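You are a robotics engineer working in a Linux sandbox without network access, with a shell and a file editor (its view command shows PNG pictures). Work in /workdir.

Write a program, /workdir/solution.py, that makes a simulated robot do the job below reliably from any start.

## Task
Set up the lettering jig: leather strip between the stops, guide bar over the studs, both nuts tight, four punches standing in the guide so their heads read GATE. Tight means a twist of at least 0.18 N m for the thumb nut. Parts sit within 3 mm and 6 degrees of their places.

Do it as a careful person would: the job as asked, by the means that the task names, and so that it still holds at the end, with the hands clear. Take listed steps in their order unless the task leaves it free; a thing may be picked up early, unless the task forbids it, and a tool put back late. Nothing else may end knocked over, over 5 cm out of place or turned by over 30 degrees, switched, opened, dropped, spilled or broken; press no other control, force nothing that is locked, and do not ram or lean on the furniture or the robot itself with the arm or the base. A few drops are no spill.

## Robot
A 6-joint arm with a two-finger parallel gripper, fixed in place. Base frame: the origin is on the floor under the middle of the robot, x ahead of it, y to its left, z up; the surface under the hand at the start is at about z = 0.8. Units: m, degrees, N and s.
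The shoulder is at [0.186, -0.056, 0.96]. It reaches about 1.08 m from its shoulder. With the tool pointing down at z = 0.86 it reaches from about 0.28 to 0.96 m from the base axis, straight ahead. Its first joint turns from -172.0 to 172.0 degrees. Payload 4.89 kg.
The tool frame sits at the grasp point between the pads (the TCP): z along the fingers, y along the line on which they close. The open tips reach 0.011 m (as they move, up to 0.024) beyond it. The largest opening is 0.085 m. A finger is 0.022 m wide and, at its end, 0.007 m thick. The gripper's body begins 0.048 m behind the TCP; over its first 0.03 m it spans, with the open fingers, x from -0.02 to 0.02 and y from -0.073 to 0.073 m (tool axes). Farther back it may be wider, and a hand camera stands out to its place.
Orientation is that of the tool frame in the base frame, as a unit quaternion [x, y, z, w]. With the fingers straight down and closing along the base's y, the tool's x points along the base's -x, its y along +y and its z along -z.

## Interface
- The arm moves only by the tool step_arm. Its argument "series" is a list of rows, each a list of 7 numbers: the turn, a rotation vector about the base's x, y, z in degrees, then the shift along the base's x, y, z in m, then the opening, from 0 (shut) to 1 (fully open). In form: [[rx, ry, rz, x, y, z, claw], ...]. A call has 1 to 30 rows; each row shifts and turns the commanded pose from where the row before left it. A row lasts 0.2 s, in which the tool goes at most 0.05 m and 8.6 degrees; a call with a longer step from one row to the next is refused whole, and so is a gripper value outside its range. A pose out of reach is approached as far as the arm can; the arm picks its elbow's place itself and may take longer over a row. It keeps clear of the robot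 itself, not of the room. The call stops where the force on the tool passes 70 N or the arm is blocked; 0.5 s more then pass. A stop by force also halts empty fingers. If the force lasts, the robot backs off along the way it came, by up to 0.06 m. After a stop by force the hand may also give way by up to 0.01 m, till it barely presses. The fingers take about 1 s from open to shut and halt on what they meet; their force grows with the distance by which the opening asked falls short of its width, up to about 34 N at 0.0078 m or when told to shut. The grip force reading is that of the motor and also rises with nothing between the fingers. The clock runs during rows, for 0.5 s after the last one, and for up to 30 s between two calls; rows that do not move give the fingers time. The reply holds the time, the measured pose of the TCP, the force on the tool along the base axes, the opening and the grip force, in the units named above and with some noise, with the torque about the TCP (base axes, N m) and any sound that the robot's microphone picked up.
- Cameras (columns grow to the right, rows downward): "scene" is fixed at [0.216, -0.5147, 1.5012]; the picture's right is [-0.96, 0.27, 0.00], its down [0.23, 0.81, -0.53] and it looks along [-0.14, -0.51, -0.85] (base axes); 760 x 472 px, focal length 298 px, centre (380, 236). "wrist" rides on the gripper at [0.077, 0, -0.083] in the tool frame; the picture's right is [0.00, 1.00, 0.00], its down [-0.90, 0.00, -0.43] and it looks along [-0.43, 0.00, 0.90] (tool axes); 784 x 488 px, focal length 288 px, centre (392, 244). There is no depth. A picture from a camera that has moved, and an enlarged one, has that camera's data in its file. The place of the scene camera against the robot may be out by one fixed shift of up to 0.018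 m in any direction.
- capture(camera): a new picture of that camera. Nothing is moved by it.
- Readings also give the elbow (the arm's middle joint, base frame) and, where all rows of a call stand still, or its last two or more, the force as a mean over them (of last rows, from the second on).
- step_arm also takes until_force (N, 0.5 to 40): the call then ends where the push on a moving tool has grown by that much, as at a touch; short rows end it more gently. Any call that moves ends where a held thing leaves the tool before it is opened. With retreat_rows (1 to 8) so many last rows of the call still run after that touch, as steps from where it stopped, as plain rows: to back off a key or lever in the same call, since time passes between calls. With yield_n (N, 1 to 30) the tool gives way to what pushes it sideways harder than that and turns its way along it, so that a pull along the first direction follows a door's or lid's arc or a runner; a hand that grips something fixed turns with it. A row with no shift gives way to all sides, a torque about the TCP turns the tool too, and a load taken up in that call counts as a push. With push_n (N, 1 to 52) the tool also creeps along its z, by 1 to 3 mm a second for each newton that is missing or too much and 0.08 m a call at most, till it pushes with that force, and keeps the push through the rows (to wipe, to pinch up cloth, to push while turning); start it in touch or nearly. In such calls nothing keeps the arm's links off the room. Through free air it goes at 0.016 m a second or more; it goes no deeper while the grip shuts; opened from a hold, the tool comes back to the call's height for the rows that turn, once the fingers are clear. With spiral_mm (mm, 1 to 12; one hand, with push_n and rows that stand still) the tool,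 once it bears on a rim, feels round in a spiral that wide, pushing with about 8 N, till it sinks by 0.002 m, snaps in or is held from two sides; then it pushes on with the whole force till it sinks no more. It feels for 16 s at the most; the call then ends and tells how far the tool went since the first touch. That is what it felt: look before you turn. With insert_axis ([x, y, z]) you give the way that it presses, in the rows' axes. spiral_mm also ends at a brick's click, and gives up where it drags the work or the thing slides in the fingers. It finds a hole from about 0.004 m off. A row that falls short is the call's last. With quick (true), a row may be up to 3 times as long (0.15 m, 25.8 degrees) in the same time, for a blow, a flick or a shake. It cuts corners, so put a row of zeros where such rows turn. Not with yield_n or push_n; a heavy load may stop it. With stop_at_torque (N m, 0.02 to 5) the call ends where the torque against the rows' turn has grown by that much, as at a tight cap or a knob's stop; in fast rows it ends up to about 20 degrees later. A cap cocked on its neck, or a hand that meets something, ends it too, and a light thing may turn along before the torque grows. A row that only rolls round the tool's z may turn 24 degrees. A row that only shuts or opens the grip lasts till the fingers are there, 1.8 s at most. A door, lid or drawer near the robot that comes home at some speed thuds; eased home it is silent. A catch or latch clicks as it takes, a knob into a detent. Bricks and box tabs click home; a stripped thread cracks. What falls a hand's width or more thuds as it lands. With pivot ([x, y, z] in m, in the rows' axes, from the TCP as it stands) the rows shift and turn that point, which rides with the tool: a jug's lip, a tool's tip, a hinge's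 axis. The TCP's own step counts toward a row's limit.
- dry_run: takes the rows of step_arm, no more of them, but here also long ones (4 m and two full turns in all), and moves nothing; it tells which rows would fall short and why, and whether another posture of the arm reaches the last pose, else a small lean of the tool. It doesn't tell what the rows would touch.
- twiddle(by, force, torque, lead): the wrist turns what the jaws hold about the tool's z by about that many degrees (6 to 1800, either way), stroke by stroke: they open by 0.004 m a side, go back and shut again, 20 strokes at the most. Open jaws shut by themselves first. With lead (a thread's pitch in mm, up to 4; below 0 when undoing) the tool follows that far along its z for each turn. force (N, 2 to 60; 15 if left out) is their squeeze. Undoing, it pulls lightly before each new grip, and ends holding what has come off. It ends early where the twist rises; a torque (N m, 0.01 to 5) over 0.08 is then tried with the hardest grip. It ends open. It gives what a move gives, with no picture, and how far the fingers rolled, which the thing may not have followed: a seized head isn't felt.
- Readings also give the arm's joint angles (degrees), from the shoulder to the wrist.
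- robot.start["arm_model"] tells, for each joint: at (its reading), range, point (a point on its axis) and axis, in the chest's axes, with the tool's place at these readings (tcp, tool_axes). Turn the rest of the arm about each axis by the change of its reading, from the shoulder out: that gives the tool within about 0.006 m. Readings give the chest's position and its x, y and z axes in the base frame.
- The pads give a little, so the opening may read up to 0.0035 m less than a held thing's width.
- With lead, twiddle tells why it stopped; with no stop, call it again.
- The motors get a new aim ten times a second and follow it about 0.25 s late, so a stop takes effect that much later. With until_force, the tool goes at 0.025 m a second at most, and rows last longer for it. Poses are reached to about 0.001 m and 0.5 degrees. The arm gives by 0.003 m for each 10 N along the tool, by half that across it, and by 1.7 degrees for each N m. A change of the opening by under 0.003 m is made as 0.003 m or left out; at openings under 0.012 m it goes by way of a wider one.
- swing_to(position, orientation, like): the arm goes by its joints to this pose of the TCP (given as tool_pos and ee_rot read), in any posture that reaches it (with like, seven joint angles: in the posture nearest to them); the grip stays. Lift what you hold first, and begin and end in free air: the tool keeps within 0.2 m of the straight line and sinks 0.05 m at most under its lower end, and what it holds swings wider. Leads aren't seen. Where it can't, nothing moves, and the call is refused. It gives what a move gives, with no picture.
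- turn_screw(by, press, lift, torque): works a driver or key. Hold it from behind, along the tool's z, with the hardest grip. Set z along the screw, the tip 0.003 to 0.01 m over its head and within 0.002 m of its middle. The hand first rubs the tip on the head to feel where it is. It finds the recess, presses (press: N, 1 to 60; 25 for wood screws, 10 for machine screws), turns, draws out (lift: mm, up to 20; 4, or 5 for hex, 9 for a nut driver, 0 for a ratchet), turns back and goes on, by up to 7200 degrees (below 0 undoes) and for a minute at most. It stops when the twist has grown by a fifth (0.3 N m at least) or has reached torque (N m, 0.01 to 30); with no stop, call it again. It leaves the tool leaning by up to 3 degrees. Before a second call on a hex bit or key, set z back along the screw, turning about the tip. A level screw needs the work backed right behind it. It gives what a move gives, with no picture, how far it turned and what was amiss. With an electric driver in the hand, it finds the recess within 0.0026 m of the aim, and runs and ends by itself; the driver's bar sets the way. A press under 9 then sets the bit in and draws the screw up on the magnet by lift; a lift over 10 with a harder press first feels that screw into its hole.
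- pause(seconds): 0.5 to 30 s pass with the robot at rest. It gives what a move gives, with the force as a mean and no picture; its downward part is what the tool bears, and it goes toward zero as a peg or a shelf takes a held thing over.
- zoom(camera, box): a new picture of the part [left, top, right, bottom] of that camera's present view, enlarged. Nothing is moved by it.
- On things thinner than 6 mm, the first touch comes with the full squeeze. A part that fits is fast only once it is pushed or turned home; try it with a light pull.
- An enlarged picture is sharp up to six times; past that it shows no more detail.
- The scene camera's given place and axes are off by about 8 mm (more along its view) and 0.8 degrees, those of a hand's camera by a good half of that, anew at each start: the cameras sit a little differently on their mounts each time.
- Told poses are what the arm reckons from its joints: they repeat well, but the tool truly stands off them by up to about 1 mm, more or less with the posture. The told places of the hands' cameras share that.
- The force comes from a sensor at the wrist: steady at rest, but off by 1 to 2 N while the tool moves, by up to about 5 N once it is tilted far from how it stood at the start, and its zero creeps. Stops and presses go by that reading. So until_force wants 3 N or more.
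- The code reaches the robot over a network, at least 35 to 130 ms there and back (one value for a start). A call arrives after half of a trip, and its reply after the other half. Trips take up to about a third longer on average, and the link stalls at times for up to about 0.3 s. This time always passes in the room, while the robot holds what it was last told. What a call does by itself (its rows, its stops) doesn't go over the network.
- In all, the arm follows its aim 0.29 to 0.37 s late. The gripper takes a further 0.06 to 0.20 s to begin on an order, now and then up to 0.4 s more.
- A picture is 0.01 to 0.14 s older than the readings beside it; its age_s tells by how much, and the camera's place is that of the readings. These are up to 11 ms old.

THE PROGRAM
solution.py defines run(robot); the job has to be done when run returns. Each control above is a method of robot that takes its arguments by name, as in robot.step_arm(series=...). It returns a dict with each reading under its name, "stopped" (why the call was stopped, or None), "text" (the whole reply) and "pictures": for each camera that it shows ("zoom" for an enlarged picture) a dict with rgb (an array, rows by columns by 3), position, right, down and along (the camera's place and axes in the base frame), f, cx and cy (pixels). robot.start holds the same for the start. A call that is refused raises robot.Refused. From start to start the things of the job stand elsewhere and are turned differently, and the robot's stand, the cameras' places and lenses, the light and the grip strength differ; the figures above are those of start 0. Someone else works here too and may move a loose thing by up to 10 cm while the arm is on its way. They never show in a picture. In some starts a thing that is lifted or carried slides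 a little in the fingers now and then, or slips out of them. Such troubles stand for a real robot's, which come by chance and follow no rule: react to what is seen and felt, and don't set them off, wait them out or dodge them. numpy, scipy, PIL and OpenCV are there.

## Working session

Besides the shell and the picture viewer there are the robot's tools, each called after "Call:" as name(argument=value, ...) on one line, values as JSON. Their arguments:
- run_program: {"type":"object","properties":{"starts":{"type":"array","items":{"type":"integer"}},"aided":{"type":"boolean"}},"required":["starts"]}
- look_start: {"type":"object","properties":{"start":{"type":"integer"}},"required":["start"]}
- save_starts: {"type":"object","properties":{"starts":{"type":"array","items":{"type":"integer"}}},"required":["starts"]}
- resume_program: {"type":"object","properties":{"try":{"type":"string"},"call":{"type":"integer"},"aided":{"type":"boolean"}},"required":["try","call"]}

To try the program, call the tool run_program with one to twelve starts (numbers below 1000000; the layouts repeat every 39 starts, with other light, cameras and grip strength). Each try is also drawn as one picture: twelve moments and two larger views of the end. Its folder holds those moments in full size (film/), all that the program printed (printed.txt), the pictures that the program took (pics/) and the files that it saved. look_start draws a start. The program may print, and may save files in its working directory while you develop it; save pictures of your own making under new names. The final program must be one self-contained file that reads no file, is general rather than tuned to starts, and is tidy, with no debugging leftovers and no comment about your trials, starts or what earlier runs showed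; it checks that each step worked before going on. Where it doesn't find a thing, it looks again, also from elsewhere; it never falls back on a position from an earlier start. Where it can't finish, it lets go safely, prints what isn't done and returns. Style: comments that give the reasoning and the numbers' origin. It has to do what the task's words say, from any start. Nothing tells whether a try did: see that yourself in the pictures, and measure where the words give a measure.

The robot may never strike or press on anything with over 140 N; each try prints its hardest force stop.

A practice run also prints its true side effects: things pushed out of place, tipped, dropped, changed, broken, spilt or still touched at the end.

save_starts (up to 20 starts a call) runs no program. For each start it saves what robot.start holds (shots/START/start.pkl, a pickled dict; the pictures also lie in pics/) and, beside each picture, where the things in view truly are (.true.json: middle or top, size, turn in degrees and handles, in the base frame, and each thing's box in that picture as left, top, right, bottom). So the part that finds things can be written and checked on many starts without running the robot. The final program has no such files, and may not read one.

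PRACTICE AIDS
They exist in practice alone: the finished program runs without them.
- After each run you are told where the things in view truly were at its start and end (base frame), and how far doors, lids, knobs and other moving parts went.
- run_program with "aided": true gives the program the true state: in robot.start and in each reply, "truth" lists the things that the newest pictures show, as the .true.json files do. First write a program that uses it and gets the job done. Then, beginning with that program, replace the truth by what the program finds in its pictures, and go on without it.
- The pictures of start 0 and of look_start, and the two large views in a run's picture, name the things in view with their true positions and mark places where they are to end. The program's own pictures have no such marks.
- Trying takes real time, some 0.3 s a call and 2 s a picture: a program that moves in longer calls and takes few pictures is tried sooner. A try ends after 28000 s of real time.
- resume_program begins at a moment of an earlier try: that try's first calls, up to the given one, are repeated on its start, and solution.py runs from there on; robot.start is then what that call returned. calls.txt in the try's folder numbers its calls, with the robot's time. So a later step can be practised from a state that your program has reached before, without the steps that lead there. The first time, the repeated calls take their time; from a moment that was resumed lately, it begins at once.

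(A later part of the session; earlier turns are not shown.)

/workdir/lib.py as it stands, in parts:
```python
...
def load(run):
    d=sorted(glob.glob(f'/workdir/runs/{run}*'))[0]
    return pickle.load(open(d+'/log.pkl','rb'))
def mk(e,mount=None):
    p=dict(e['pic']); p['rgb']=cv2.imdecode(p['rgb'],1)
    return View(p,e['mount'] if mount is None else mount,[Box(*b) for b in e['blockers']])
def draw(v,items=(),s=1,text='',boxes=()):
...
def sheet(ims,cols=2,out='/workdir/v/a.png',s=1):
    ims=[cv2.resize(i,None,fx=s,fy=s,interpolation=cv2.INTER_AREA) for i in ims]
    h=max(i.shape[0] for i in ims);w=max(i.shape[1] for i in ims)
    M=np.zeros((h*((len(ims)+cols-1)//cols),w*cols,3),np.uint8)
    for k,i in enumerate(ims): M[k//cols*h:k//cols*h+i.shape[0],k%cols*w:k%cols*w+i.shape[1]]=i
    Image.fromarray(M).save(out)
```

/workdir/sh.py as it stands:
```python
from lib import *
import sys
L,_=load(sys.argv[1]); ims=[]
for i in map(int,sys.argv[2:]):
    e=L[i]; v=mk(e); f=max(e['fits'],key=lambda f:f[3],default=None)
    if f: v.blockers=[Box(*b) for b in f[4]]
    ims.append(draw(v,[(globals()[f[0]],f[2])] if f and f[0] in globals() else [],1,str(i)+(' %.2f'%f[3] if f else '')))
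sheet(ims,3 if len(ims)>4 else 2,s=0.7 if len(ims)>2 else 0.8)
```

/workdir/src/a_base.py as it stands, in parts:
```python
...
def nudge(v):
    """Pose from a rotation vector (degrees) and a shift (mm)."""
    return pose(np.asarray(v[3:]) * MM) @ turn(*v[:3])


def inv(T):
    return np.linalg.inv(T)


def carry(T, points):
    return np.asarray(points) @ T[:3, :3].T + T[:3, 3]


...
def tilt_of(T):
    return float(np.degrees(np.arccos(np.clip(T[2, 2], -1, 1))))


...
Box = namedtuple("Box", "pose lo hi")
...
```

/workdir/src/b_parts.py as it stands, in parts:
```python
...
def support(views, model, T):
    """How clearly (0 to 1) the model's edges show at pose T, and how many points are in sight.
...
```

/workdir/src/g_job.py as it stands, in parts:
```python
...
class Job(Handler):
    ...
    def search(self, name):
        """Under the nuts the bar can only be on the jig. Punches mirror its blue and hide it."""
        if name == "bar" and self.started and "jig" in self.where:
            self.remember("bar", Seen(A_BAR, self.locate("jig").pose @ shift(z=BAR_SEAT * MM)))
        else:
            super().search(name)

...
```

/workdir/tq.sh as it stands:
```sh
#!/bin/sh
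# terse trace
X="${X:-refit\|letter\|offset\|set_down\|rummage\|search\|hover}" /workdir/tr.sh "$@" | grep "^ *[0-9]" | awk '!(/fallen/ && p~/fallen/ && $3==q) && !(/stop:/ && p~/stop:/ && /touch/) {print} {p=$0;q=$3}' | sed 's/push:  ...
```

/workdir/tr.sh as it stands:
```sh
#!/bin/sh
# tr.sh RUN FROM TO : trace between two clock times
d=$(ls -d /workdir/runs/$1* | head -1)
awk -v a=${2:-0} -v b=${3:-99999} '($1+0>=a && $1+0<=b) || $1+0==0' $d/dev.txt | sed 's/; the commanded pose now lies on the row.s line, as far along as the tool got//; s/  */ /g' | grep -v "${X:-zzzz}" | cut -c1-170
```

Call:
run_program(starts=[88,10,62,64,65,66,69,70,71,72,73,74], aided=true)

```text
start 88: the program ran to its end; ended at 1096 s after 482 calls; force stops 0; side effects: none; picture: runs/034_start88/film.png
truly, at the start (base frame, m): lettering jig middle [0.485, 0.488, 0.826], turned -96.0 degrees; leather strip middle [0.367, 0.358, 0.81], turned 170.0 degrees; guide bar middle [0.385, 0.527, 0.809], turned -98.0 degrees; letter punch middle [0.501, 0.643, 0.835], turned -104.0 degrees; letter punch middle [0.455, 0.654, 0.835], turned -104.0 degrees; letter punch middle [0.513, 0.689, 0.835], turned -104.0 degrees; letter punch middle [0.466, 0.701, 0.835], turned -104.0 degrees; thumb nut middle [0.503, 0.342, 0.808], turned 77.0 degrees; thumb nut middle [0.578, 0.397, 0.808], turned 7.0 degrees
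truly, at the end (base frame, m): lettering jig middle [0.484, 0.488, 0.826], turned -96.0 degrees; leather strip middle [0.485, 0.487, 0.817], turned -96.0 degrees; guide bar middle [0.485, 0.487, 0.828], turned -96.0 degrees; letter punch middle [0.489, 0.526, 0.849], turned -96.0 degrees; letter punch middle [0.486, 0.501, 0.849], turned -96.0 degrees; letter punch middle [0.483, 0.475, 0.849], turned -96.0 degrees; letter punch middle [0.48, 0.449, 0.849], turned -96.0 degrees; thumb nut middle [0.477, 0.414, 0.845], turned 36.0 degrees; thumb nut middle [0.492, 0.562, 0.845], turned -41.0 degrees; wooden rest middle [0.379, 0.323, 0.805], turned -25.0 degrees; punch rack middle [0.484, 0.672, 0.81], turned -104.0 degrees; pencil middle [0.724, 0.52, 0.895], turned 84.0 degrees; pencil middle [0.729, 0.565, 0.895], turned 84.0 degrees; leather key fob middle [0.715, 0.425, 0.802], turned -96.0 degrees; pencil middle [0.733, 0.609, 0.895], turned 84.0 degrees; pencil stand middle [0.729, 0.565, 0.825], turned -96.0 degrees
trouble: the fingers met something on the way down
trouble: the fingers met something on the way down

start 10: the program ran to its end; ended at 1309 s after 630 calls; force stops 0; side effects: none; picture: runs/034_start10/film.png
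truly, at the start (base frame, m): lettering jig middle [0.485, 0.488, 0.826], turned -96.0 degrees; leather strip middle [0.367, 0.358, 0.81], turned 170.0 degrees; guide bar middle [0.385, 0.527, 0.809], turned -98.0 degrees; letter punch middle [0.501, 0.643, 0.835], turned -104.0 degrees; letter punch middle [0.455, 0.654, 0.835], turned -104.0 degrees; letter punch middle [0.513, 0.689, 0.835], turned -104.0 degrees; letter punch middle [0.466, 0.701, 0.835], turned -104.0 degrees; thumb nut middle [0.503, 0.342, 0.808], turned 77.0 degrees; thumb nut middle [0.578, 0.397, 0.808], turned 7.0 degrees; wooden rest middle [0.365, 0.334, 0.805], turned -6.0 degrees; badge blank middle [0.596, 0.236, 0.803], turned -96.0 degrees; badge blank middle [0.59, 0.166, 0.803], turned -96.0 degrees; badge blank middle [0.583, 0.097, 0.803], turned -96.0 degrees; booklet middle [0.591, -0.025, 0.802], turned -96.0 degrees
truly, at the end (base frame, m): lettering jig middle [0.485, 0.488, 0.826], turned -96.0 degrees; leather strip middle [0.485, 0.487, 0.817], turned -96.0 degrees; guide bar middle [0.485, 0.487, 0.828], turned -96.0 degrees; letter punch middle [0.489, 0.527, 0.849], turned -96.0 degrees; letter punch middle [0.486, 0.5, 0.849], turned -96.0 degrees; letter punch middle [0.483, 0.474, 0.849], turned -97.0 degrees; letter punch middle [0.48, 0.448, 0.849], turned -96.0 degrees; thumb nut middle [0.492, 0.562, 0.845], turned 29.0 degrees; thumb nut middle [0.478, 0.414, 0.845], turned -22.0 degrees; punch rack middle [0.476, 0.639, 0.81], turned -117.0 degrees; wooden rest middle [0.379, 0.322, 0.805], turned -25.0 degrees; pencil middle [0.724, 0.52, 0.895], turned 84.0 degrees; pencil middle [0.729, 0.565, 0.895], turned 84.0 degrees; leather key fob middle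 [0.715, 0.425, 0.802], turned -96.0 degrees; leather key fob middle [0.709, 0.366, 0.802], turned -96.0 degrees; pencil middle [0.733, 0.609, 0.895], turned 84.0 degrees
trouble: the fingers met something on the way down
trouble: the bar is no longer where it was
trouble: the arm was stopped (stopped in row 3: the arm was blocked (forearm on something outside); the commanded pose is now the measured one)
trouble: a part slipped out of the fingers

start 62: the program ran to its end; ended at 952 s after 402 calls; force stops 0; side effects: none; picture: runs/034_start62/film.png
truly, at the start (base frame, m): lettering jig middle [0.665, -0.316, 0.826], turned -166.0 degrees; leather strip middle [0.446, -0.277, 0.812], turned -36.0 degrees; guide bar middle [0.679, -0.211, 0.809], turned 2.0 degrees; letter punch middle [0.864, -0.339, 0.835], turned -145.0 degrees; letter punch middle [0.836, -0.3, 0.835], turned -145.0 degrees; letter punch middle [0.903, -0.311, 0.835], turned -145.0 degrees; letter punch middle [0.876, -0.272, 0.835], turned -145.0 degrees; thumb nut middle [0.639, -0.401, 0.808], turned 32.0 degrees; thumb nut middle [0.582, -0.422, 0.808], turned 135.0 degrees
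truly, at the end (base frame, m): lettering jig middle [0.666, -0.315, 0.826], turned -166.0 degrees; leather strip middle [0.666, -0.316, 0.817], turned 13.0 degrees; guide bar middle [0.665, -0.316, 0.828], turned 13.0 degrees; letter punch middle [0.703, -0.307, 0.849], turned -167.0 degrees; letter punch middle [0.678, -0.313, 0.849], turned -167.0 degrees; letter punch middle [0.652, -0.319, 0.849], turned -167.0 degrees; letter punch middle [0.627, -0.324, 0.849], turned -167.0 degrees; thumb nut middle [0.594, -0.333, 0.845], turned -18.0 degrees; thumb nut middle [0.738, -0.298, 0.845], turned 97.0 degrees; pencil middle [0.774, -0.531, 0.895], turned 14.0 degrees; punch rack middle [0.87, -0.306, 0.81], turned -145.0 degrees; pencil middle [0.818, -0.52, 0.895], turned 14.0 degrees; wooden rest middle [0.433, -0.285, 0.805], turned -50.0 degrees; leather key fob middle [0.682, -0.553, 0.802], turned -166.0 degrees; pencil middle [0.862, -0.51, 0.895], turned 14.0 degrees; pencil stand middle [0.818, -0.52, 0.825], turned -166.0 degrees
truly, parts that move: laminator power switch slides from 0 (shut) to 14 (open) mm: 0 at the start, 0 to 0 on the way, 0 at the end

start 64: the program ran to its end; ended at 1018 s after 422 calls; force stops 0; side effects: none; picture: runs/034_start64/film.png
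truly, at the start (base frame, m): lettering jig middle [0.497, -0.719, 0.826], turned 168.0 degrees; leather strip middle [0.35, -0.574, 0.812], turned -74.0 degrees; guide bar middle [0.552, -0.592, 0.809], turned 159.0 degrees; letter punch middle [0.674, -0.643, 0.835], turned 153.0 degrees; letter punch middle [0.695, -0.6, 0.835], turned 153.0 degrees; letter punch middle [0.716, -0.664, 0.835], turned 153.0 degrees; letter punch middle [0.738, -0.622, 0.835], turned 153.0 degrees; thumb nut middle [0.329, -0.807, 0.808], turned -15.0 degrees; thumb nut middle [0.42, -0.603, 0.808], turned -71.0 degrees; wooden rest middle [0.357, -0.582, 0.805], turned -102.0 degrees
truly, at the end (base frame, m): lettering jig middle [0.496, -0.719, 0.826], turned 168.0 degrees; leather strip middle [0.496, -0.72, 0.817], turned -12.0 degrees; guide bar middle [0.497, -0.719, 0.828], turned 168.0 degrees; letter punch middle [0.534, -0.728, 0.849], turned 168.0 degrees; letter punch middle [0.509, -0.722, 0.849], turned 167.0 degrees; letter punch middle [0.484, -0.717, 0.849], turned 168.0 degrees; letter punch middle [0.459, -0.711, 0.849], turned 168.0 degrees; thumb nut middle [0.424, -0.704, 0.845], turned -4.0 degrees; thumb nut middle [0.569, -0.735, 0.845], turned -123.0 degrees; wooden rest middle [0.357, -0.582, 0.805], turned -102.0 degrees; pencil middle [0.501, -0.96, 0.895], turned -12.0 degrees; pencil middle [0.545, -0.97, 0.895], turned -12.0 degrees; leather key fob middle [0.409, -0.941, 0.802], turned 168.0 degrees; punch rack middle [0.706, -0.632, 0.81], turned 153.0 degrees; pencil middle [0.589, -0.979, 0.895], turned -12.0 degrees; pencil stand middle [0.545, -0.97, 0.825], turned 168.0 degrees
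trouble: a part slipped out of the fingers

start 65: the program ran to its end; ended at 988 s after 392 calls; force stops 0; side effects: none; picture: runs/034_start65/film.png
truly, at the start (base frame, m): lettering jig middle [0.622, -0.494, 0.826], turned -177.0 degrees; leather strip middle [0.47, -0.378, 0.812], turned -87.0 degrees; guide bar middle [0.641, -0.354, 0.809], turned -157.0 degrees; letter punch middle [0.796, -0.403, 0.835], turned -179.0 degrees; letter punch middle [0.796, -0.355, 0.835], turned -179.0 degrees; letter punch middle [0.844, -0.402, 0.835], turned -179.0 degrees; letter punch middle [0.844, -0.354, 0.835], turned -179.0 degrees; thumb nut middle [0.481, -0.61, 0.808], turned -29.0 degrees; thumb nut middle [0.372, -0.416, 0.808], turned -18.0 degrees; badge blank middle [0.249, -0.648, 0.803], turned -177.0 degrees; booklet middle [0.13, -0.674, 0.802], turned -177.0 degrees; badge blank middle [0.319, -0.645, 0.803], turned -177.0 degrees; booklet middle [0.005, -0.681, 0.802], turned -177.0 degrees; badge blank middle [0.389, -0.641, 0.803], turned -177.0 degrees; wooden rest middle [0.47, -0.378, 0.805], turned -87.0 degrees
truly, at the end (base frame, m): lettering jig middle [0.622, -0.494, 0.826], turned -177.0 degrees; leather strip middle [0.621, -0.495, 0.817], turned 2.0 degrees; guide bar middle [0.621, -0.495, 0.828], turned -178.0 degrees; letter punch middle [0.66, -0.493, 0.849], turned -177.0 degrees; letter punch middle [0.635, -0.494, 0.849], turned -177.0 degrees; letter punch middle [0.609, -0.495, 0.849], turned -177.0 degrees; letter punch middle [0.582, -0.497, 0.849], turned -178.0 degrees; thumb nut middle [0.548, -0.498, 0.845], turned -32.0 degrees; thumb nut middle [0.696, -0.491, 0.845], turned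 -46.0 degrees; wooden rest middle [0.47, -0.378, 0.805], turned -87.0 degrees; leather key fob middle [0.594, -0.731, 0.802], turned -177.0 degrees; punch rack middle [0.82, -0.379, 0.81], turned -179.0 degrees; pencil stand middle [0.733, -0.724, 0.825], turned -177.0 degrees; leather key fob middle [0.534, -0.734, 0.802], turned -177.0 degrees; badge blank middle [0.389, -0.641, 0.803], turned -177.0 degrees; leather key fob middle [0.474, -0.737, 0.802], turned -177.0 degrees

start 66: the program ran to its end; ended at 995 s after 408 calls; force stops 0; side effects: none; picture: runs/034_start66/film.png
truly, at the start (base frame, m): lettering jig middle [0.582, -0.516, 0.826], turned -173.0 degrees; leather strip middle [0.344, -0.566, 0.812], turned -68.0 degrees; guide bar middle [0.604, -0.393, 0.809], turned 146.0 degrees; letter punch middle [0.747, -0.406, 0.835], turned -171.0 degrees; letter punch middle [0.739, -0.359, 0.835], turned -171.0 degrees; letter punch middle [0.794, -0.399, 0.835], turned -171.0 degrees; letter punch middle [0.787, -0.352, 0.835], turned -171.0 degrees; thumb nut middle [0.411, -0.522, 0.808], turned -27.0 degrees; thumb nut middle [0.462, -0.661, 0.808], turned 30.0 degrees; punch rack middle [0.767, -0.379, 0.81], turned -171.0 degrees
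truly, at the end (base frame, m): lettering jig middle [0.582, -0.515, 0.826], turned -173.0 degrees; leather strip middle [0.581, -0.515, 0.817], turned 7.0 degrees; guide bar middle [0.583, -0.515, 0.828], turned -173.0 degrees; letter punch middle [0.621, -0.511, 0.849], turned -173.0 degrees; letter punch middle [0.595, -0.514, 0.849], turned -173.0 degrees; letter punch middle [0.57, -0.517, 0.849], turned -173.0 degrees; letter punch middle [0.544, -0.52, 0.849], turned -173.0 degrees; thumb nut middle [0.655, -0.506, 0.845], turned -65.0 degrees; thumb nut middle [0.508, -0.525, 0.845], turned 9.0 degrees; pencil middle [0.667, -0.742, 0.895], turned 7.0 degrees; pencil middle [0.711, -0.736, 0.895], turned 7.0 degrees; wooden rest middle [0.344, -0.566, 0.805], turned -68.0 degrees; leather key fob middle [0.573, -0.754, 0.802], turned -173.0 degrees; punch rack middle [0.767, -0.379, 0.81], turned -171.0 degrees; pencil middle [0.756, -0.73, 0.895], turned 7.0 degrees; pencil stand middle [0.711, -0.736, 0.825], turned -173.0 degrees
trouble: a part slipped out of the fingers

start 69: the program ran to its end; ended at 1000 s after 395 calls; force stops 0; side effects: none; picture: runs/034_start69/film.png
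truly, at the start (base frame, m): lettering jig middle [0.511, -0.637, 0.826], turned 168.0 degrees; leather strip middle [0.423, -0.502, 0.812], turned -84.0 degrees; guide bar middle [0.575, -0.523, 0.809], turned 122.0 degrees; letter punch middle [0.681, -0.61, 0.835], turned 150.0 degrees; letter punch middle [0.705, -0.568, 0.835], turned 150.0 degrees; letter punch middle [0.722, -0.634, 0.835], turned 150.0 degrees; letter punch middle [0.746, -0.592, 0.835], turned 150.0 degrees; thumb nut middle [0.48, -0.703, 0.808], turned -23.0 degrees; thumb nut middle [0.302, -0.522, 0.808], turned 133.0 degrees
truly, at the end (base frame, m): lettering jig middle [0.511, -0.637, 0.826], turned 168.0 degrees; leather strip middle [0.51, -0.637, 0.817], turned -12.0 degrees; guide bar middle [0.511, -0.637, 0.828], turned 168.0 degrees; letter punch middle [0.55, -0.645, 0.849], turned 168.0 degrees; letter punch middle [0.524, -0.64, 0.849], turned 168.0 degrees; letter punch middle [0.499, -0.635, 0.849], turned 168.0 degrees; letter punch middle [0.473, -0.629, 0.849], turned 167.0 degrees; thumb nut middle [0.583, -0.652, 0.845], turned -79.0 degrees; thumb nut middle [0.439, -0.622, 0.845], turned 100.0 degrees; wooden rest middle [0.423, -0.502, 0.805], turned -84.0 degrees; pencil middle [0.517, -0.878, 0.895], turned -12.0 degrees; pencil middle [0.561, -0.888, 0.895], turned -12.0 degrees; punch rack middle [0.713, -0.601, 0.81], turned 150.0 degrees; leather key fob middle [0.424, -0.859, 0.802], turned 168.0 degrees; pencil middle [0.605, -0.897, 0.895], turned -12.0 degrees; pencil stand middle [0.561, -0.888, 0.825], turned 168.0 degrees

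start 70: the program ran to its end; ended at 975 s after 404 calls; force stops 0; side effects: none; picture: runs/034_start70/film.png
truly, at the start (base frame, m): lettering jig middle [0.671, -0.517, 0.826], turned 133.0 degrees; leather strip middle [0.491, -0.448, 0.812], turned -53.0 degrees; guide bar middle [0.633, -0.392, 0.809], turned -169.0 degrees; letter punch middle [0.787, -0.419, 0.835], turned 166.0 degrees; letter punch middle [0.799, -0.372, 0.835], turned 166.0 degrees; letter punch middle [0.834, -0.43, 0.835], turned 166.0 degrees; letter punch middle [0.845, -0.383, 0.835], turned 166.0 degrees; thumb nut middle [0.551, -0.613, 0.808], turned -18.0 degrees; thumb nut middle [0.456, -0.561, 0.808], turned 115.0 degrees; wooden rest middle [0.491, -0.448, 0.805], turned -53.0 degrees; badge blank middle [0.391, -0.689, 0.803], turned -169.0 degrees; badge blank middle [0.322, -0.701, 0.803], turned -169.0 degrees; badge blank middle [0.459, -0.676, 0.803], turned -169.0 degrees; booklet middle [0.208, -0.743, 0.802], turned -169.0 degrees
truly, at the end (base frame, m): lettering jig middle [0.671, -0.517, 0.826], turned 133.0 degrees; leather strip middle [0.671, -0.517, 0.817], turned -47.0 degrees; guide bar middle [0.671, -0.517, 0.828], turned 132.0 degrees; letter punch middle [0.698, -0.546, 0.849], turned 133.0 degrees; letter punch middle [0.68, -0.527, 0.849], turned 132.0 degrees; letter punch middle [0.663, -0.508, 0.849], turned 132.0 degrees; letter punch middle [0.645, -0.489, 0.849], turned 132.0 degrees; thumb nut middle [0.721, -0.571, 0.845], turned -62.0 degrees; thumb nut middle [0.621, -0.463, 0.845], turned 130.0 degrees; wooden rest middle [0.491, -0.448, 0.805], turned -53.0 degrees; pencil middle [0.768, -0.72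, 0.895], turned 11.0 degrees; punch rack middle [0.816, -0.401, 0.81], turned 166.0 degrees; pencil middle [0.812, -0.711, 0.895], turned 11.0 degrees; leather key fob middle [0.674, -0.737, 0.802], turned -169.0 degrees; leather key fob middle [0.615, -0.748, 0.802], turned -169.0 degrees; pencil stand middle [0.812, -0.711, 0.825], turned -169.0 degrees
trouble: the fingers closed to 0 mm

start 71: the program ran to its end; ended at 979 s after 397 calls; force stops 0; side effects: none; picture: runs/034_start71/film.png
truly, at the start (base frame, m): lettering jig middle [0.465, -0.471, 0.826], turned 177.0 degrees; leather strip middle [0.319, -0.351, 0.812], turned -99.0 degrees; guide bar middle [0.507, -0.356, 0.809], turned 175.0 degrees; letter punch middle [0.626, -0.47, 0.835], turned 156.0 degrees; letter punch middle [0.645, -0.426, 0.835], turned 156.0 degrees; letter punch middle [0.67, -0.489, 0.835], turned 156.0 degrees; letter punch middle [0.689, -0.445, 0.835], turned 156.0 degrees; thumb nut middle [0.302, -0.556, 0.808], turned -13.0 degrees; thumb nut middle [0.368, -0.61, 0.808], turned 25.0 degrees; badge blank middle [0.218, -0.592, 0.803], turned 177.0 degrees; badge blank middle [0.148, -0.589, 0.803], turned 177.0 degrees; badge blank middle [0.078, -0.585, 0.803], turned 177.0 degrees; wooden rest middle [0.312, -0.363, 0.805], turned -112.0 degrees; leather key fob middle [0.292, -0.697, 0.802], turned 177.0 degrees; leather key fob middle [0.352, -0.7, 0.802], turned 177.0 degrees; leather key fob middle [0.412, -0.703, 0.802], turned 177.0 degrees
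truly, at the end (base frame, m): lettering jig middle [0.465, -0.47, 0.826], turned 177.0 degrees; leather strip middle [0.465, -0.47, 0.817], turned -4.0 degrees; guide bar middle [0.465, -0.471, 0.828], turned 177.0 degrees; letter punch middle [0.504, -0.473, 0.849], turned 177.0 degrees; letter punch middle [0.478, -0.471, 0.849], turned 177.0 degrees; letter punch middle [0.453, -0.47, 0.849], turned 177.0 degrees; letter punch middle [0.426, -0.468, 0.849], turned 177.0 degrees; thumb nut middle [0.539, -0.474, 0.845], turned -51.0 degrees; thumb nut middle [0.391, -0.466, 0.845], turned 23.0 degrees; wooden rest middle [0.312, -0.363, 0.805], turned -112.0 degrees; pencil middle [0.507, -0.709, 0.895], turned -3.0 degrees; punch rack middle [0.658, -0.457, 0.81], turned 156.0 degrees; pencil middle [0.552, -0.711, 0.895], turned -3.0 degrees; leather key fob middle [0.412, -0.703, 0.802], turned 177.0 degrees; pencil middle [0.597, -0.713, 0.895], turned -3.0 degrees; pencil stand middle [0.552, -0.711, 0.825], turned 177.0 degrees

start 72: the program ran to its end; ended at 914 s after 363 calls; force stops 0; side effects: none; picture: runs/034_start72/film.png
truly, at the start (base frame, m): lettering jig middle [0.569, -0.524, 0.826], turned -176.0 degrees; leather strip middle [0.416, -0.419, 0.812], turned -111.0 degrees; guide bar middle [0.63, -0.4, 0.809], turned -152.0 degrees; letter punch middle [0.718, -0.569, 0.835], turned 149.0 degrees; letter punch middle [0.743, -0.528, 0.835], turned 149.0 degrees; letter punch middle [0.759, -0.594, 0.835], turned 149.0 degrees; letter punch middle [0.784, -0.553, 0.835], turned 149.0 degrees; thumb nut middle [0.563, -0.666, 0.808], turned 23.0 degrees; thumb nut middle [0.443, -0.669, 0.808], turned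 174.0 degrees; wooden rest middle [0.416, -0.419, 0.805], turned -111.0 degrees
truly, at the end (base frame, m): lettering jig middle [0.569, -0.523, 0.826], turned -176.0 degrees; leather strip middle [0.57, -0.524, 0.817], turned 3.0 degrees; guide bar middle [0.569, -0.524, 0.828], turned -176.0 degrees; letter punch middle [0.608, -0.522, 0.849], turned -176.0 degrees; letter punch middle [0.582, -0.523, 0.849], turned -176.0 degrees; letter punch middle [0.556, -0.525, 0.849], turned -176.0 degrees; letter punch middle [0.53, -0.527, 0.849], turned -177.0 degrees; thumb nut middle [0.643, -0.518, 0.845], turned -25.0 degrees; thumb nut middle [0.495, -0.528, 0.845], turned 148.0 degrees; wooden rest middle [0.416, -0.419, 0.805], turned -111.0 degrees; pencil middle [0.64, -0.754, 0.895], turned 4.0 degrees; punch rack middle [0.751, -0.561, 0.81], turned 149.0 degrees; pencil middle [0.685, -0.751, 0.895], turned 4.0 degrees; leather key fob middle [0.545, -0.761, 0.802], turned -176.0 degrees; pencil middle [0.73, -0.748, 0.895], turned 4.0 degrees; pencil stand middle [0.685, -0.751, 0.825], turned -176.0 degrees
truly, parts that move: laminator power switch slides from 0 (shut) to 14 (open) mm: 0 at the start, 0 to 0 on the way, 0 at the end

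start 73: the program ran to its end; ended at 902 s after 376 calls; force stops 0; side effects: none; picture: runs/034_start73/film.png
truly, at the start (base frame, m): lettering jig middle [0.526, 0.443, 0.826], turned -101.0 degrees; leather strip middle [0.382, 0.386, 0.812], turned -12.0 degrees; guide bar middle [0.468, 0.565, 0.809], turned -94.0 degrees; letter punch middle [0.621, 0.562, 0.835], turned -100.0 degrees; letter punch middle [0.573, 0.57, 0.835], turned -100.0 degrees; letter punch middle [0.629, 0.609, 0.835], turned -100.0 degrees; letter punch middle [0.582, 0.617, 0.835], turned -100.0 degrees; thumb nut middle [0.587, 0.305, 0.808], turned -125.0 degrees; thumb nut middle [0.432, 0.232, 0.808], turned 61.0 degrees; badge blank middle [0.588, 0.045, 0.803], turned -101.0 degrees; badge blank middle [0.601, 0.114, 0.803], turned -101.0 degrees; badge blank middle [0.614, 0.183, 0.803], turned -101.0 degrees; booklet middle [0.585, -0.077, 0.802], turned -101.0 degrees; badge press lever middle [0.951, 0.019, 1.073], turned to -0.0 degrees (shut 0.0, open 75.0); leather key fob middle [0.727, 0.242, 0.802], turned -101.0 degrees; badge press ram middle [0.922, 0.063, 0.907], slid to -0.0 (shut 0.0, open 0.041)
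truly, at the end (base frame, m): lettering jig middle [0.526, 0.444, 0.826], turned -101.0 degrees; leather strip middle [0.526, 0.444, 0.817], turned 79.0 degrees; guide bar middle [0.526, 0.444, 0.828], turned -101.0 degrees; letter punch middle [0.533, 0.482, 0.849], turned -101.0 degrees; letter punch middle [0.529, 0.456, 0.849], turned -101.0 degrees; letter punch middle [0.524, 0.43, 0.849], turned -101.0 degrees; letter punch middle [0.518, 0.406, 0.849], turned -101.0 degrees; thumb nut middle [0.512, 0.371, 0.845], turned -155.0 degrees; thumb nut middle [0.539, 0.516, 0.845], turned 28.0 degrees; wooden rest middle [0.382, 0.386, 0.805], turned -12.0 degrees; punch rack middle [0.601, 0.589, 0.81], turned -100.0 degrees; pencil middle [0.767, 0.454, 0.895], turned 79.0 degrees; pencil middle [0.776, 0.498, 0.895], turned 79.0 degrees; leather key fob middle [0.749, 0.36, 0.802], turned -101.0 degrees; pencil middle [0.784, 0.542, 0.895], turned 79.0 degrees; pencil stand middle [0.776, 0.498, 0.825], turned -101.0 degrees
truly, parts that move: badge press lever turns from 0 (shut) to 75 (open) degrees: -0 at the start, -0 to -0 on the way, -0 at the end; badge press ram slides from 0 (shut) to 41 (open) mm: -0 at the start, -0 to -0 on the way, -0 at the end; laminator power switch slides from 0 (shut) to 14 (open) mm: 0 at the start, 0 to 0 on the way, 0 at the end

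start 74: the program ran to its end; ended at 999 s after 416 calls; force stops 0; side effects: none; picture: runs/034_start74/film.png
truly, at the start (base frame, m): lettering jig middle [0.621, -0.52, 0.826], turned -165.0 degrees; leather strip middle [0.436, -0.505, 0.812], turned -83.0 degrees; guide bar middle [0.575, -0.348, 0.809], turned -165.0 degrees; letter punch middle [0.757, -0.465, 0.835], turned 170.0 degrees; letter punch middle [0.765, -0.417, 0.835], turned 170.0 degrees; letter punch middle [0.804, -0.473, 0.835], turned 170.0 degrees; letter punch middle [0.812, -0.425, 0.835], turned 170.0 degrees; thumb nut middle [0.496, -0.622, 0.808], turned -99.0 degrees; thumb nut middle [0.375, -0.543, 0.808], turned -4.0 degrees; wooden rest middle [0.436, -0.505, 0.805], turned -83.0 degrees; badge blank middle [0.343, -0.692, 0.803], turned -169.0 degrees; badge blank middle [0.411, -0.679, 0.803], turned -169.0 degrees; badge blank middle [0.274, -0.705, 0.803], turned -169.0 degrees; booklet middle [0.16, -0.748, 0.802], turned -169.0 degrees
truly, at the end (base frame, m): lettering jig middle [0.621, -0.52, 0.826], turned -165.0 degrees; leather strip middle [0.622, -0.52, 0.817], turned 14.0 degrees; guide bar middle [0.621, -0.52, 0.828], turned -166.0 degrees; letter punch middle [0.659, -0.51, 0.849], turned -166.0 degrees; letter punch middle [0.634, -0.517, 0.849], turned -166.0 degrees; letter punch middle [0.609, -0.524, 0.849], turned -166.0 degrees; letter punch middle [0.584, -0.53, 0.849], turned -166.0 degrees; thumb nut middle [0.693, -0.501, 0.845], turned -142.0 degrees; thumb nut middle [0.55, -0.539, 0.845], turned -25.0 degrees; pencil middle [0.72, -0.721, 0.895], turned 11.0 degrees; wooden rest middle [0.436, -0.505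, 0.805], turned -83.0 degrees; punch rack middle [0.784, -0.445, 0.81], turned 170.0 degrees; pencil middle [0.764, -0.713, 0.895], turned 11.0 degrees; leather key fob middle [0.627, -0.739, 0.802], turned -169.0 degrees; leather key fob middle [0.568, -0.751, 0.802], turned -169.0 degrees; pencil stand middle [0.764, -0.713, 0.825], turned -169.0 degrees
trouble: the fingers closed to 0 mm
```

```bash
cd /workdir && F() { ./tq.sh $@ | grep -v "JIG\|laid\|NO\|> " | cut -c1-125; echo; }; F 034_start88 40 215 | grep -v BAR; grep -n "!!" runs/034_start10/dev.txt | cut -c1-260; grep -h "!!" runs/034_start{64,66,70,74}/dev.txt | cut -c1-150
```

```text
 45.9 meas [19, 20] STRIP OK [366.6 357.3 809.1 y169.7 t25.8] s0.92 300 d0.9
 70.5 push
 78.2 meas [21, 22] STRIP OK [419.6 362.8 798.9 y-14.3 t0.8] s0.90 300 d4.8
 85.9 stop: r13: touch [420.4 363.2 832.1 y165.6 t179.5] [-0.3, 0.2, 0.6] w42.7
 87.0 !! the fingers met something on the way down [420.3 363.3 832.1 y165.6 t179.8]
 101.7 meas [25, 26] STRIP OK [419.6 363.2 800.0 y-14.4 t1.1] s0.91 300 d0.4
 101.7 == lay_strip strip
 119.2 push
 125.8 meas [27, 28] STRIP OK [470.4 339.9 800.8 y-7.3 t0.7] s0.82 260 d6.9
 135.3 took strip [ 0. -0. -180. -0.4 -0. -24.2] w30.8 [ 25.07 32.33 387.92] 31+12 l0 T0 
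 142.1 held 29 [ 0.9 -0.1 -180. -1.2 0.4 -25.2] [0.98] 0.98
 147.6 stop: r5: touch [485.5 487.2 840.6 y-95.7 t179.1] [-0.5, -0.1, 0.4] w30.8
 147.6 lowered True gap 0.4 [ 0.2 -0.3 0.2 -0.4 -0.6 -0.3]
 160.2 meas [32, 33] STRIP OK [485.7 487.7 814.8 y84.7 t0.3] s0.99 299 d1.0
 167.3 == lay_bar bar
 179.0 stop: r11: touch [384.1 527.0 840.3 y-97.1 t179.8] [-0.3, 0.1, 1.0] w42.3
 180.2 !! the fingers met something on the way down [384.2 526.9 840.3 y-97.1 t179.8]
 191.5 meas [40, 41] STRIP OK [485.6 487.7 814.6 y84.7 t1.7] s0.99 246 d0.8
 198.6 == lay_bar bar

27:  84.9 !! the fingers met something on the way down ['lay_strip', 'fetch', 'take', 'reach_down'] [415.9 362.9 832.1 y167.4 t179.8]
166: 957.4 !! the bar is no longer where it was ['stand_punch', 'insert'] [483.1 458.0 943.5 y-97.7 t96.3]
169: 961.7 !! the arm was stopped (stopped in row 3: the arm was blocked (forearm on something outside); the commanded pose is now the measured one) ['park', 'ferry', 'fly'] [482.5 458.0 936.6 y-97.2 t96.2]
199:1047.3 !! a part slipped out of the fingers ['stand_punch', 'fetch', 'park', 'ferry', 'fly', 'follow', 'step'] [376.5 556.0 854.3 y-90.0 t179.8]
 343.0 !! a part slipped out of the fingers ['start_nut', 'insert', 'ferry', 'fly', 'follow', 'step'] [489.3 -664.8 881.1 y111.5 t179.7]
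  68.8 !! a part slipped out of the fingers ['lay_strip', 'insert', 'ferry', 'fly', 'follow', 'step'] [581.6 -515.7 891.9 y-172.5 t179.6]
 151.1 !! the fingers closed to 0 mm ['start_nut', 'fetch', 'take'] [455.5 -560.7 829.3 y120.5 t179.7]
 108.0 !! the fingers closed to 0 mm ['lay_bar', 'fetch', 'take'] [575.5 -347.7 828.4 y-165.3 t179.7]
```

```bash
cd /workdir && ./tr.sh 034_start10 935 1000 | cut -c1-190 | head -24; ./tr.sh 034_start88 165 235 | grep -v "STRIP\|JIG\|offset" | cut -c1-150; grep -n "BAR OK" runs/034_start88/dev.txt | head -8 | cut -c1-100
```

```text
 937.6 took T [ 0. -0. 0. -0.3 0. -55.7] w14.1 [ 47.29 -28.86 90. ] 14+12 l0 T0 
 943.8 stop: r3: touch [485.0 474.2 947.1 y-96.3 t179.7] [-0.5, -0.1, -1.4] w14.1
 944.8 held 97 [ -0.2 -83.7 -0.1 37.9 0. -19.3] [0.46] 0.81
 944.8 refit [97] bar_edges [-0. 0. 0. -0. -0.1 0. ] s0.98 69
 953.1 stop: r16: the arm was blocked (forearm on something outside) [479.1 459.5 894.9 y-92.2 t103.3] [3.5, -1.6, -2.3] w14.1
 956.4 stop: r2: the arm was blocked (forearm on something outside) [482.7 458.0 936.9 y-97.2 t96.2] [3.6, -1.4, -2.6] w14.1
 957.4 held 98 [ -0.1 -143.9 -0.2 17.9 -0.2 4.2] [0.17] 0.73
 957.4 refit [98] bar_edges [-0. -0. 0. -0. 0. 0.] s0.00 0
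 957.4 !! the bar is no longer where it was ['stand_punch', 'insert'] [483.1 458.0 943.5 y-97.7 t96.3]
 957.4 > park [482.2 451.9 926.1 y-95.6 t60.1]
 961.7 stop: r3: the arm was blocked (forearm on something outside) [482.5 458.0 936.6 y-97.2 t96.2] [3.8, -0.7, -2.0] w14.1
 961.7 !! the arm was stopped (stopped in row 3: the arm was blocked (forearm on something outside); the commanded pose is now the measured one) ['park', 'ferry', 'fly'] 
 961.7 > park [481.7 452.0 919.2 y-95.6 t60.1]
 963.2 held 99 [ -0.5 -138.5 0.2 13.7 -0.3 -6.3] [0.73] 0.8
 963.2 > set_down [376.0 506.3 815.3 y89.6 t98.0] [482.5 462.7 922.8 y-95.4 t54.6]
 969.5 held 100 [ -0.3 -138.5 0.1 14.5 -0.3 -5.3] [0.82] 0.82
 974.8 stop: r18: touch [376.7 513.9 825.6 y-89.9 t139.3] [1.0, 0.0, -0.8] w14.1
 975.9 stop: r3: touch [376.6 513.7 825.6 y-89.9 t139.3] [1.4, -0.3, -0.5] w14.1
 975.9 > let_go [376.3 506.2 812.2 y89.1 t97.8]
 984.7 meas [101, 102] A_JIG OK [484.8 487.1 799.6 y84.4 t0.0] s0.90 344 d0.1
 988.9 meas [103, 104] A_PUNCH OK [488.9 526.0 818.8 y-96.0 t0.0] s0.99 96 d0.7
 988.9 letter G -96
 992.6 meas [105, 106] A_PUNCH OK [486.6 499.2 818.2 y-96.0 t0.0] s0.99 96 d0.1
 992.6 letter A -96
 167.3 laid True hi 0.4 [0]
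 167.3 == lay_bar bar
 172.3 meas [36, 37] A_BAR OK [384.9 527.6 801.0 y82.6 t0.3] s0.99 728 d0.1
 179.0 stop: r11: touch [384.1 527.0 840.3 y-97.1 t179.8] [-0.3, 0.1, 1.0] w42.3
 180.2 stop: r2: touch [384.2 526.9 840.3 y-97.1 t179.8] [-0.5, 0.1, 0.4] w42.3
 180.2 !! the fingers met something on the way down ['lay_bar', 'fetch', 'take', 'reach_down'] [384.2 526.9 840.3 y-97.1 t179.8]
 198.6 laid True hi 0.1 [0]
 198.6 == lay_bar bar
 203.6 meas [44, 45] A_BAR NO [384.6 525.5 805.5 y83.0 t4.0] s0.14 728 d2.2
 203.6 search bar
 203.6 rummage bar [0.38 0.53 0.81]
 214.1 fallen [46, 47, 48] A_BAR OK [338.4 481.7 799.9 y-96.8 t0.2] s0.98 1103
 214.1 fallen [46, 47, 48] A_BAR OK [339.7 479.5 806.3 y-97.2 t9.2] s0.74 962
 214.1 fallen [46, 47, 48] A_BAR OK [339.4 481.7 799.4 y83.2 t3.1] s0.98 1105
 214.1 fallen [46, 47, 48] A_BAR OK [338.5 481.4 799.3 y-96.9 t0.7] s0.98 1103
 223.9 meas [49, 50] A_BAR OK [338.3 481.4 800.5 y-96.8 t0.2] s0.99 728 d0.3
1:   2.8   meas [1] A_BAR OK [383.5 528.7 798.0 y82.9 t0.6] s0.98 380 d1.6
2:   5.4   meas [2] A_BAR OK [384.0 527.7 797.8 y82.9 t0.6] s0.99 364 d1.2
3:   9.6   meas [3] A_BAR OK [385.0 529.6 798.4 y82.8 t0.4] s0.99 364 d1.7
4:  14.8   meas [4] A_BAR OK [384.0 525.9 798.5 y82.8 t0.6] s0.99 364 d2.9
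5:  17.9   meas [5] A_BAR OK [386.3 527.0 798.2 y82.8 t0.8] s0.99 364 d3.3
48: 172.3   meas [36, 37] A_BAR OK [384.9 527.6 801.0 y82.6 t0.3] s0.99 728 d0.1
61: 214.1   fallen [46, 47, 48] A_BAR OK [338.4 481.7 799.9 y-96.8 t0.2] s0.98 1103
62: 214.1   fallen [46, 47, 48] A_BAR OK [339.7 479.5 806.3 y-97.2 t9.2] s0.74 962
```

```bash
cd /workdir && cat > t54.py <<'E'
from lib import *
L,_=load('034_start10'); ims=[]
for i in (97,98):
    e=L[i]; v=mk(e); f=max(e['fits'],key=lambda f:f[3]); v.blockers=[Box(*b) for b in f[4]]
    ims.append(draw(v,[(punch_edges,f[2]),(punch_edges,e['fits'][0][1])],1,str(i)))
    print([(t['centre'],t['tilt']) for t in e['truth'] if 'letter' in t['name']])
    fs=sorted(e['fits'],key=lambda f:-f[3]); print([(round(f[3],2),support([v],punch_edges,f[2])[1],round(tilt_of(f[2]))) for f in fs[:8]+[e['fits'][0]]])
sheet(ims)
E
python3 t54.py;  ./tr.sh 034_start10 1000 1310 | grep -v "NO \|letter\|offset\|JIG\|BAR\|refit\|meas" | cut -c1-120 | awk '!(/fallen/ && p~/fallen/){print}{p=$0}' | head -14
```

```text
[([0.485, 0.488, 0.826], 0), ([0.489, 0.527, 0.849], 0), ([0.486, 0.5, 0.849], 0), ([0.487, 0.496, 0.914], 46), ([0.463, 0.665, 0.835], 15)]
[(0.98, 29, 0), (0.81, 90, 84), (0.77, 111, 83), (0.76, 38, 41), (0.76, 23, 51), (0.75, 34, 40), (0.75, 105, 81), (0.74, 69, 81), (0.46, 44, 0)]
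[([0.485, 0.488, 0.826], 0), ([0.489, 0.527, 0.849], 0), ([0.486, 0.5, 0.849], 0), ([0.488, 0.501, 0.961], 130), ([0.463, 0.665, 0.835], 15)]
[(0.73, 44, 60), (0.71, 104, 70), (0.71, 96, 73), (0.69, 100, 70), (0.67, 95, 70), (0.65, 70, 82), (0.63, 112, 37), (0.6, 87, 77), (0.17, 100, 1)]
1005.4 search T
1005.4 rummage T [0.38 0.54 0.81]
1013.2 fallen [112, 113, 114] A_PUNCH OK [378.1 586.8 809.3 y0.2 t90.0] s0.74 571
1045.8 took T [ -0.9 89.8 -0.8 -31.4 -0. -20.8] w14.1 [ 48.25 -42.05 279.69] 14+12 l0 T90 AUX
1045.8 > park [376.6 587.3 807.2 y-168.1 t89.8]
1047.3 stop: r6: the held thing left the tool [376.5 556.0 854.3 y-90.0 t179.8] [-0.3, 0.0, -0.5] w0.0
1047.3 !! a part slipped out of the fingers ['stand_punch', 'fetch', 'park', 'ferry', 'fly', 'follow', 'step'] [376.5 55
1048.5 search T
1048.5 rummage T [0.38 0.56 0.83]
1060.5 fallen [121, 122, 123] A_PUNCH OK [377.2 525.2 808.7 y177.4 t89.9] s0.75 512
1087.4 rummage T [0.38 0.56 0.83]
1097.8 fallen [141, 142, 143] A_PUNCH OK [377.2 525.1 808.7 y-1.2 t89.6] s0.77 571
1136.5 == stand_punch T
1147.5 took T [ 68.4 69.5 68.8 -31.2 -0. -20. ] w14.1 [ 48.26 -39.04 279.19] 14+12 l0 T90 AUX
```

View /workdir/v/a.png

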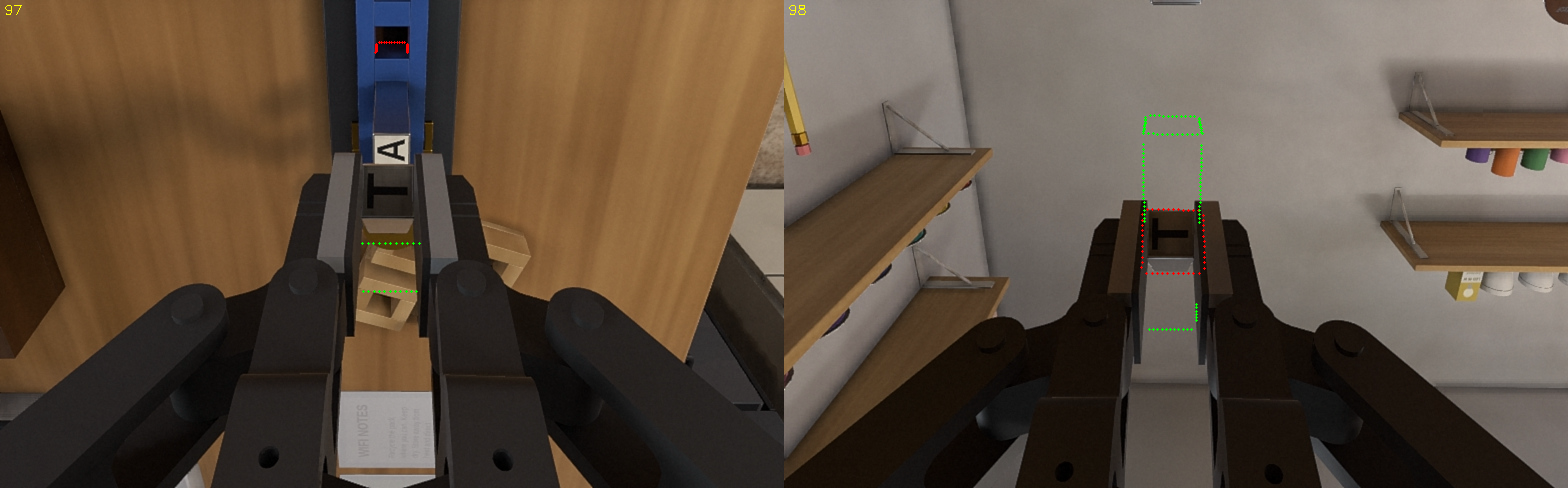

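```bash
cd /workdir && cat > t55.py <<'E'
from lib import *
import re
rows=[];n=0
for f in sorted(glob.glob('runs/0[123]*/dev.txt')):
    last=None
    for l in open(f):
        m=re.search(r'(took ([\w ]+?)|held \d+) \[([^\]]*)\](.*)',l)
        if not m: continue
        try: v=np.array(m[3].split(),float); T=nudge(v)
        except Exception: continue
        if m[2]: name=m[2]; aux='AUX' in l; last=T; continue
        if last is None: continue
        d=T@inv(last); n+=1
        p=carry(d,[0,0,-.015])-[0,0,-.015]; a=Rotation.from_matrix(d[:3,:3]).as_rotvec(degrees=True)
        if np.linalg.norm(p)>.0035 or np.linalg.norm(a)>6: print(f[5:-8],l.split()[0],name,'aux'*aux,(p*1e3).round(1),a[1].round(0),m[4][-12:])
        last=T
print(n)
E
python3 t55.py | tail -50
```

```text
026_start24 350.6 A aux [-4.4  0.4 -5.5] 1.0  [0.74] 0.86
026_start29 498.9 A aux [-2.7  0.7 -1.9] -6.0  [0.78] 0.89
026_start50 401.8 A aux [-5.3  0.1 -6.1] 1.0  [0.69] 0.94
027_start54 787.6 G  [-5.1  0.2 -3.9] 14.0  [0.16] 0.63
027_start54 944.6 G  [-5.1  0.1 -8.4] -2.0  [0.69] 0.77
027_start54 1002.9 A  [-3.3 -0.1 -3.7] -2.0  [0.77] 0.84
027_start54 1054.2 T  [-3.2 -0.1 -5. ] -3.0  [0.72] 0.82
027_start54 1100.0 T  [-6.  -0.2 -8.7] -3.0  [0.68] 0.81
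027_start60 972.5 G  [-4.9  0.1 -3.4] 6.0  [0.62] 0.91
027_start60 1000.2 G  [ 4.  -0.3  1.6] -11.0  [0.75] 0.94
028_start12 692.8 T aux [-2.7  0.2 -3.8] 1.0  [0.95] 0.95
028_start12 1205.7 E aux [-4.1  0.3 -4.6] 1.0  [0.96] 0.96
028_start24 859.5 second nut aux [-4.8  0.4 -1.9] -80.0  [0.55] 0.81
028_start29 608.1 A aux [-2.7  0.4 -3.8] 2.0  [0.92] 0.92
028_start29 806.6 T aux [-2.7  0.5 -3.9] 1.0  [0.93] 0.93
028_start29 1112.1 E aux [ 0.8 -0.5  0.5] -13.0  [0.96] 0.96
028_start29 1160.4 E aux [-2.4  0.6 -0.5] -7.0  [0.79] 0.95
028_start39 653.2 A  [-1.  -0.4 -3.4] -14.0  [0.67] 0.82
028_start39 681.6 A  [-2.9  0.  -0.7] 16.0  [0.52] 0.85
028_start4 608.8 A aux [-2.6  0.2 -3.5] 2.0  [0.96] 0.96
028_start4 682.7 A  [-5.9  0.4 -3.8] 4.0  [0.53] 0.93
028_start44 436.9 A aux [-6.3 -0.1 -8.5] 7.0  [0.79] 0.83
028_start44 794.1 T  [-3.3 -0.1 -3.6] -2.0  [0.71] 0.77
028_start44 933.0 T  [-1.  -0.1 -0.3] 8.0  [0.6] 0.88
028_start44 941.8 T  [  1.1  -0.3 -12.1] -7.0  [0.68] 0.77
028_start44 951.6 T  [-0.4  0.  -8.6] 1.0  [0.73] 0.87
028_start44 1178.8 E  [-6.7 -0.3 -5.5] 5.0  [0.7] 0.94
028_start56 469.7 A  [-3.1 -0.1 -4.2] -2.0  [0.78] 0.86
028_start56 786.6 T aux [ 3.9  0.2 -2.8] 10.0  [0.47] 0.75
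028_start9 480.5 second nut aux [-3.8  0.  -0.5] -50.0  [0.49] 0.89
029_start10 348.9 strip aux [-3.3  0.4  1.6] -13.0  [0.7] 0.91
029_start4 182.0 strip aux [0.1 1.1 1.6] 1.0  [0.93] 0.93
029_start56 1040.1 bar aux [-3.6  0.4 -2.4] 1.0  [0.73] 0.99
030_start54 783.9 G  [-3.8 -0.1 -3.7] -3.0  [0.76] 0.82
030_start54 837.5 A  [-2.5  0.1 -2.6] -1.0  [0.73] 0.82
031_start57 1173.6 bar  [ 0.4  0.3 -3.5] 0.0  [0.97] 0.97
031_start9 1149.9 bar  [ 0.  -0.  -3.9] 0.0  [0.96] 0.96
034_start10 944.8 T  [-2.5  0.1  0.5] -84.0  [0.46] 0.81
034_start10 957.4 T  [ -4.7  -0.2 -11.6] -60.0  [0.17] 0.73
034_start10 963.2 T  [-5.9 -0.2 -8.7] 5.0  [0.73] 0.8
034_start10 1201.8 T aux [-1.8  0.5 -3.3] 1.0  [0.92] 0.92
034_start10 1283.0 E  [-7.2  0.4  1.2] 14.0  [0.68] 0.78
675
```

```bash
cd /workdir && cat > tl.py <<'E'
from lib import *
import sys
L,_=load(sys.argv[1]); last=None
for i,e in enumerate(L):
    for t in e['truth'] or []:
        if sys.argv[2] in t['name']:
            k=(t['centre'],t['yaw'],t['tilt'])
            if k!=last: print(i,e['tag'],k); last=k
E
python3 tl.py 034_start88 rest; python3 tl.py 034_start10 rest; python3 sh.py 034_start88 19 21 27
```

```text
0 find_bar ([0.365, 0.334, 0.805], -6.0, 0)
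21 look_round ([0.366, 0.333, 0.805], -6.0, 0)
27 look_round ([0.379, 0.323, 0.805], -25.0, 0)
0 find_bar ([0.365, 0.334, 0.805], -6.0, 0)
21 look_round ([0.366, 0.333, 0.805], -6.0, 0)
27 look_round ([0.379, 0.322, 0.805], -25.0, 0)
```

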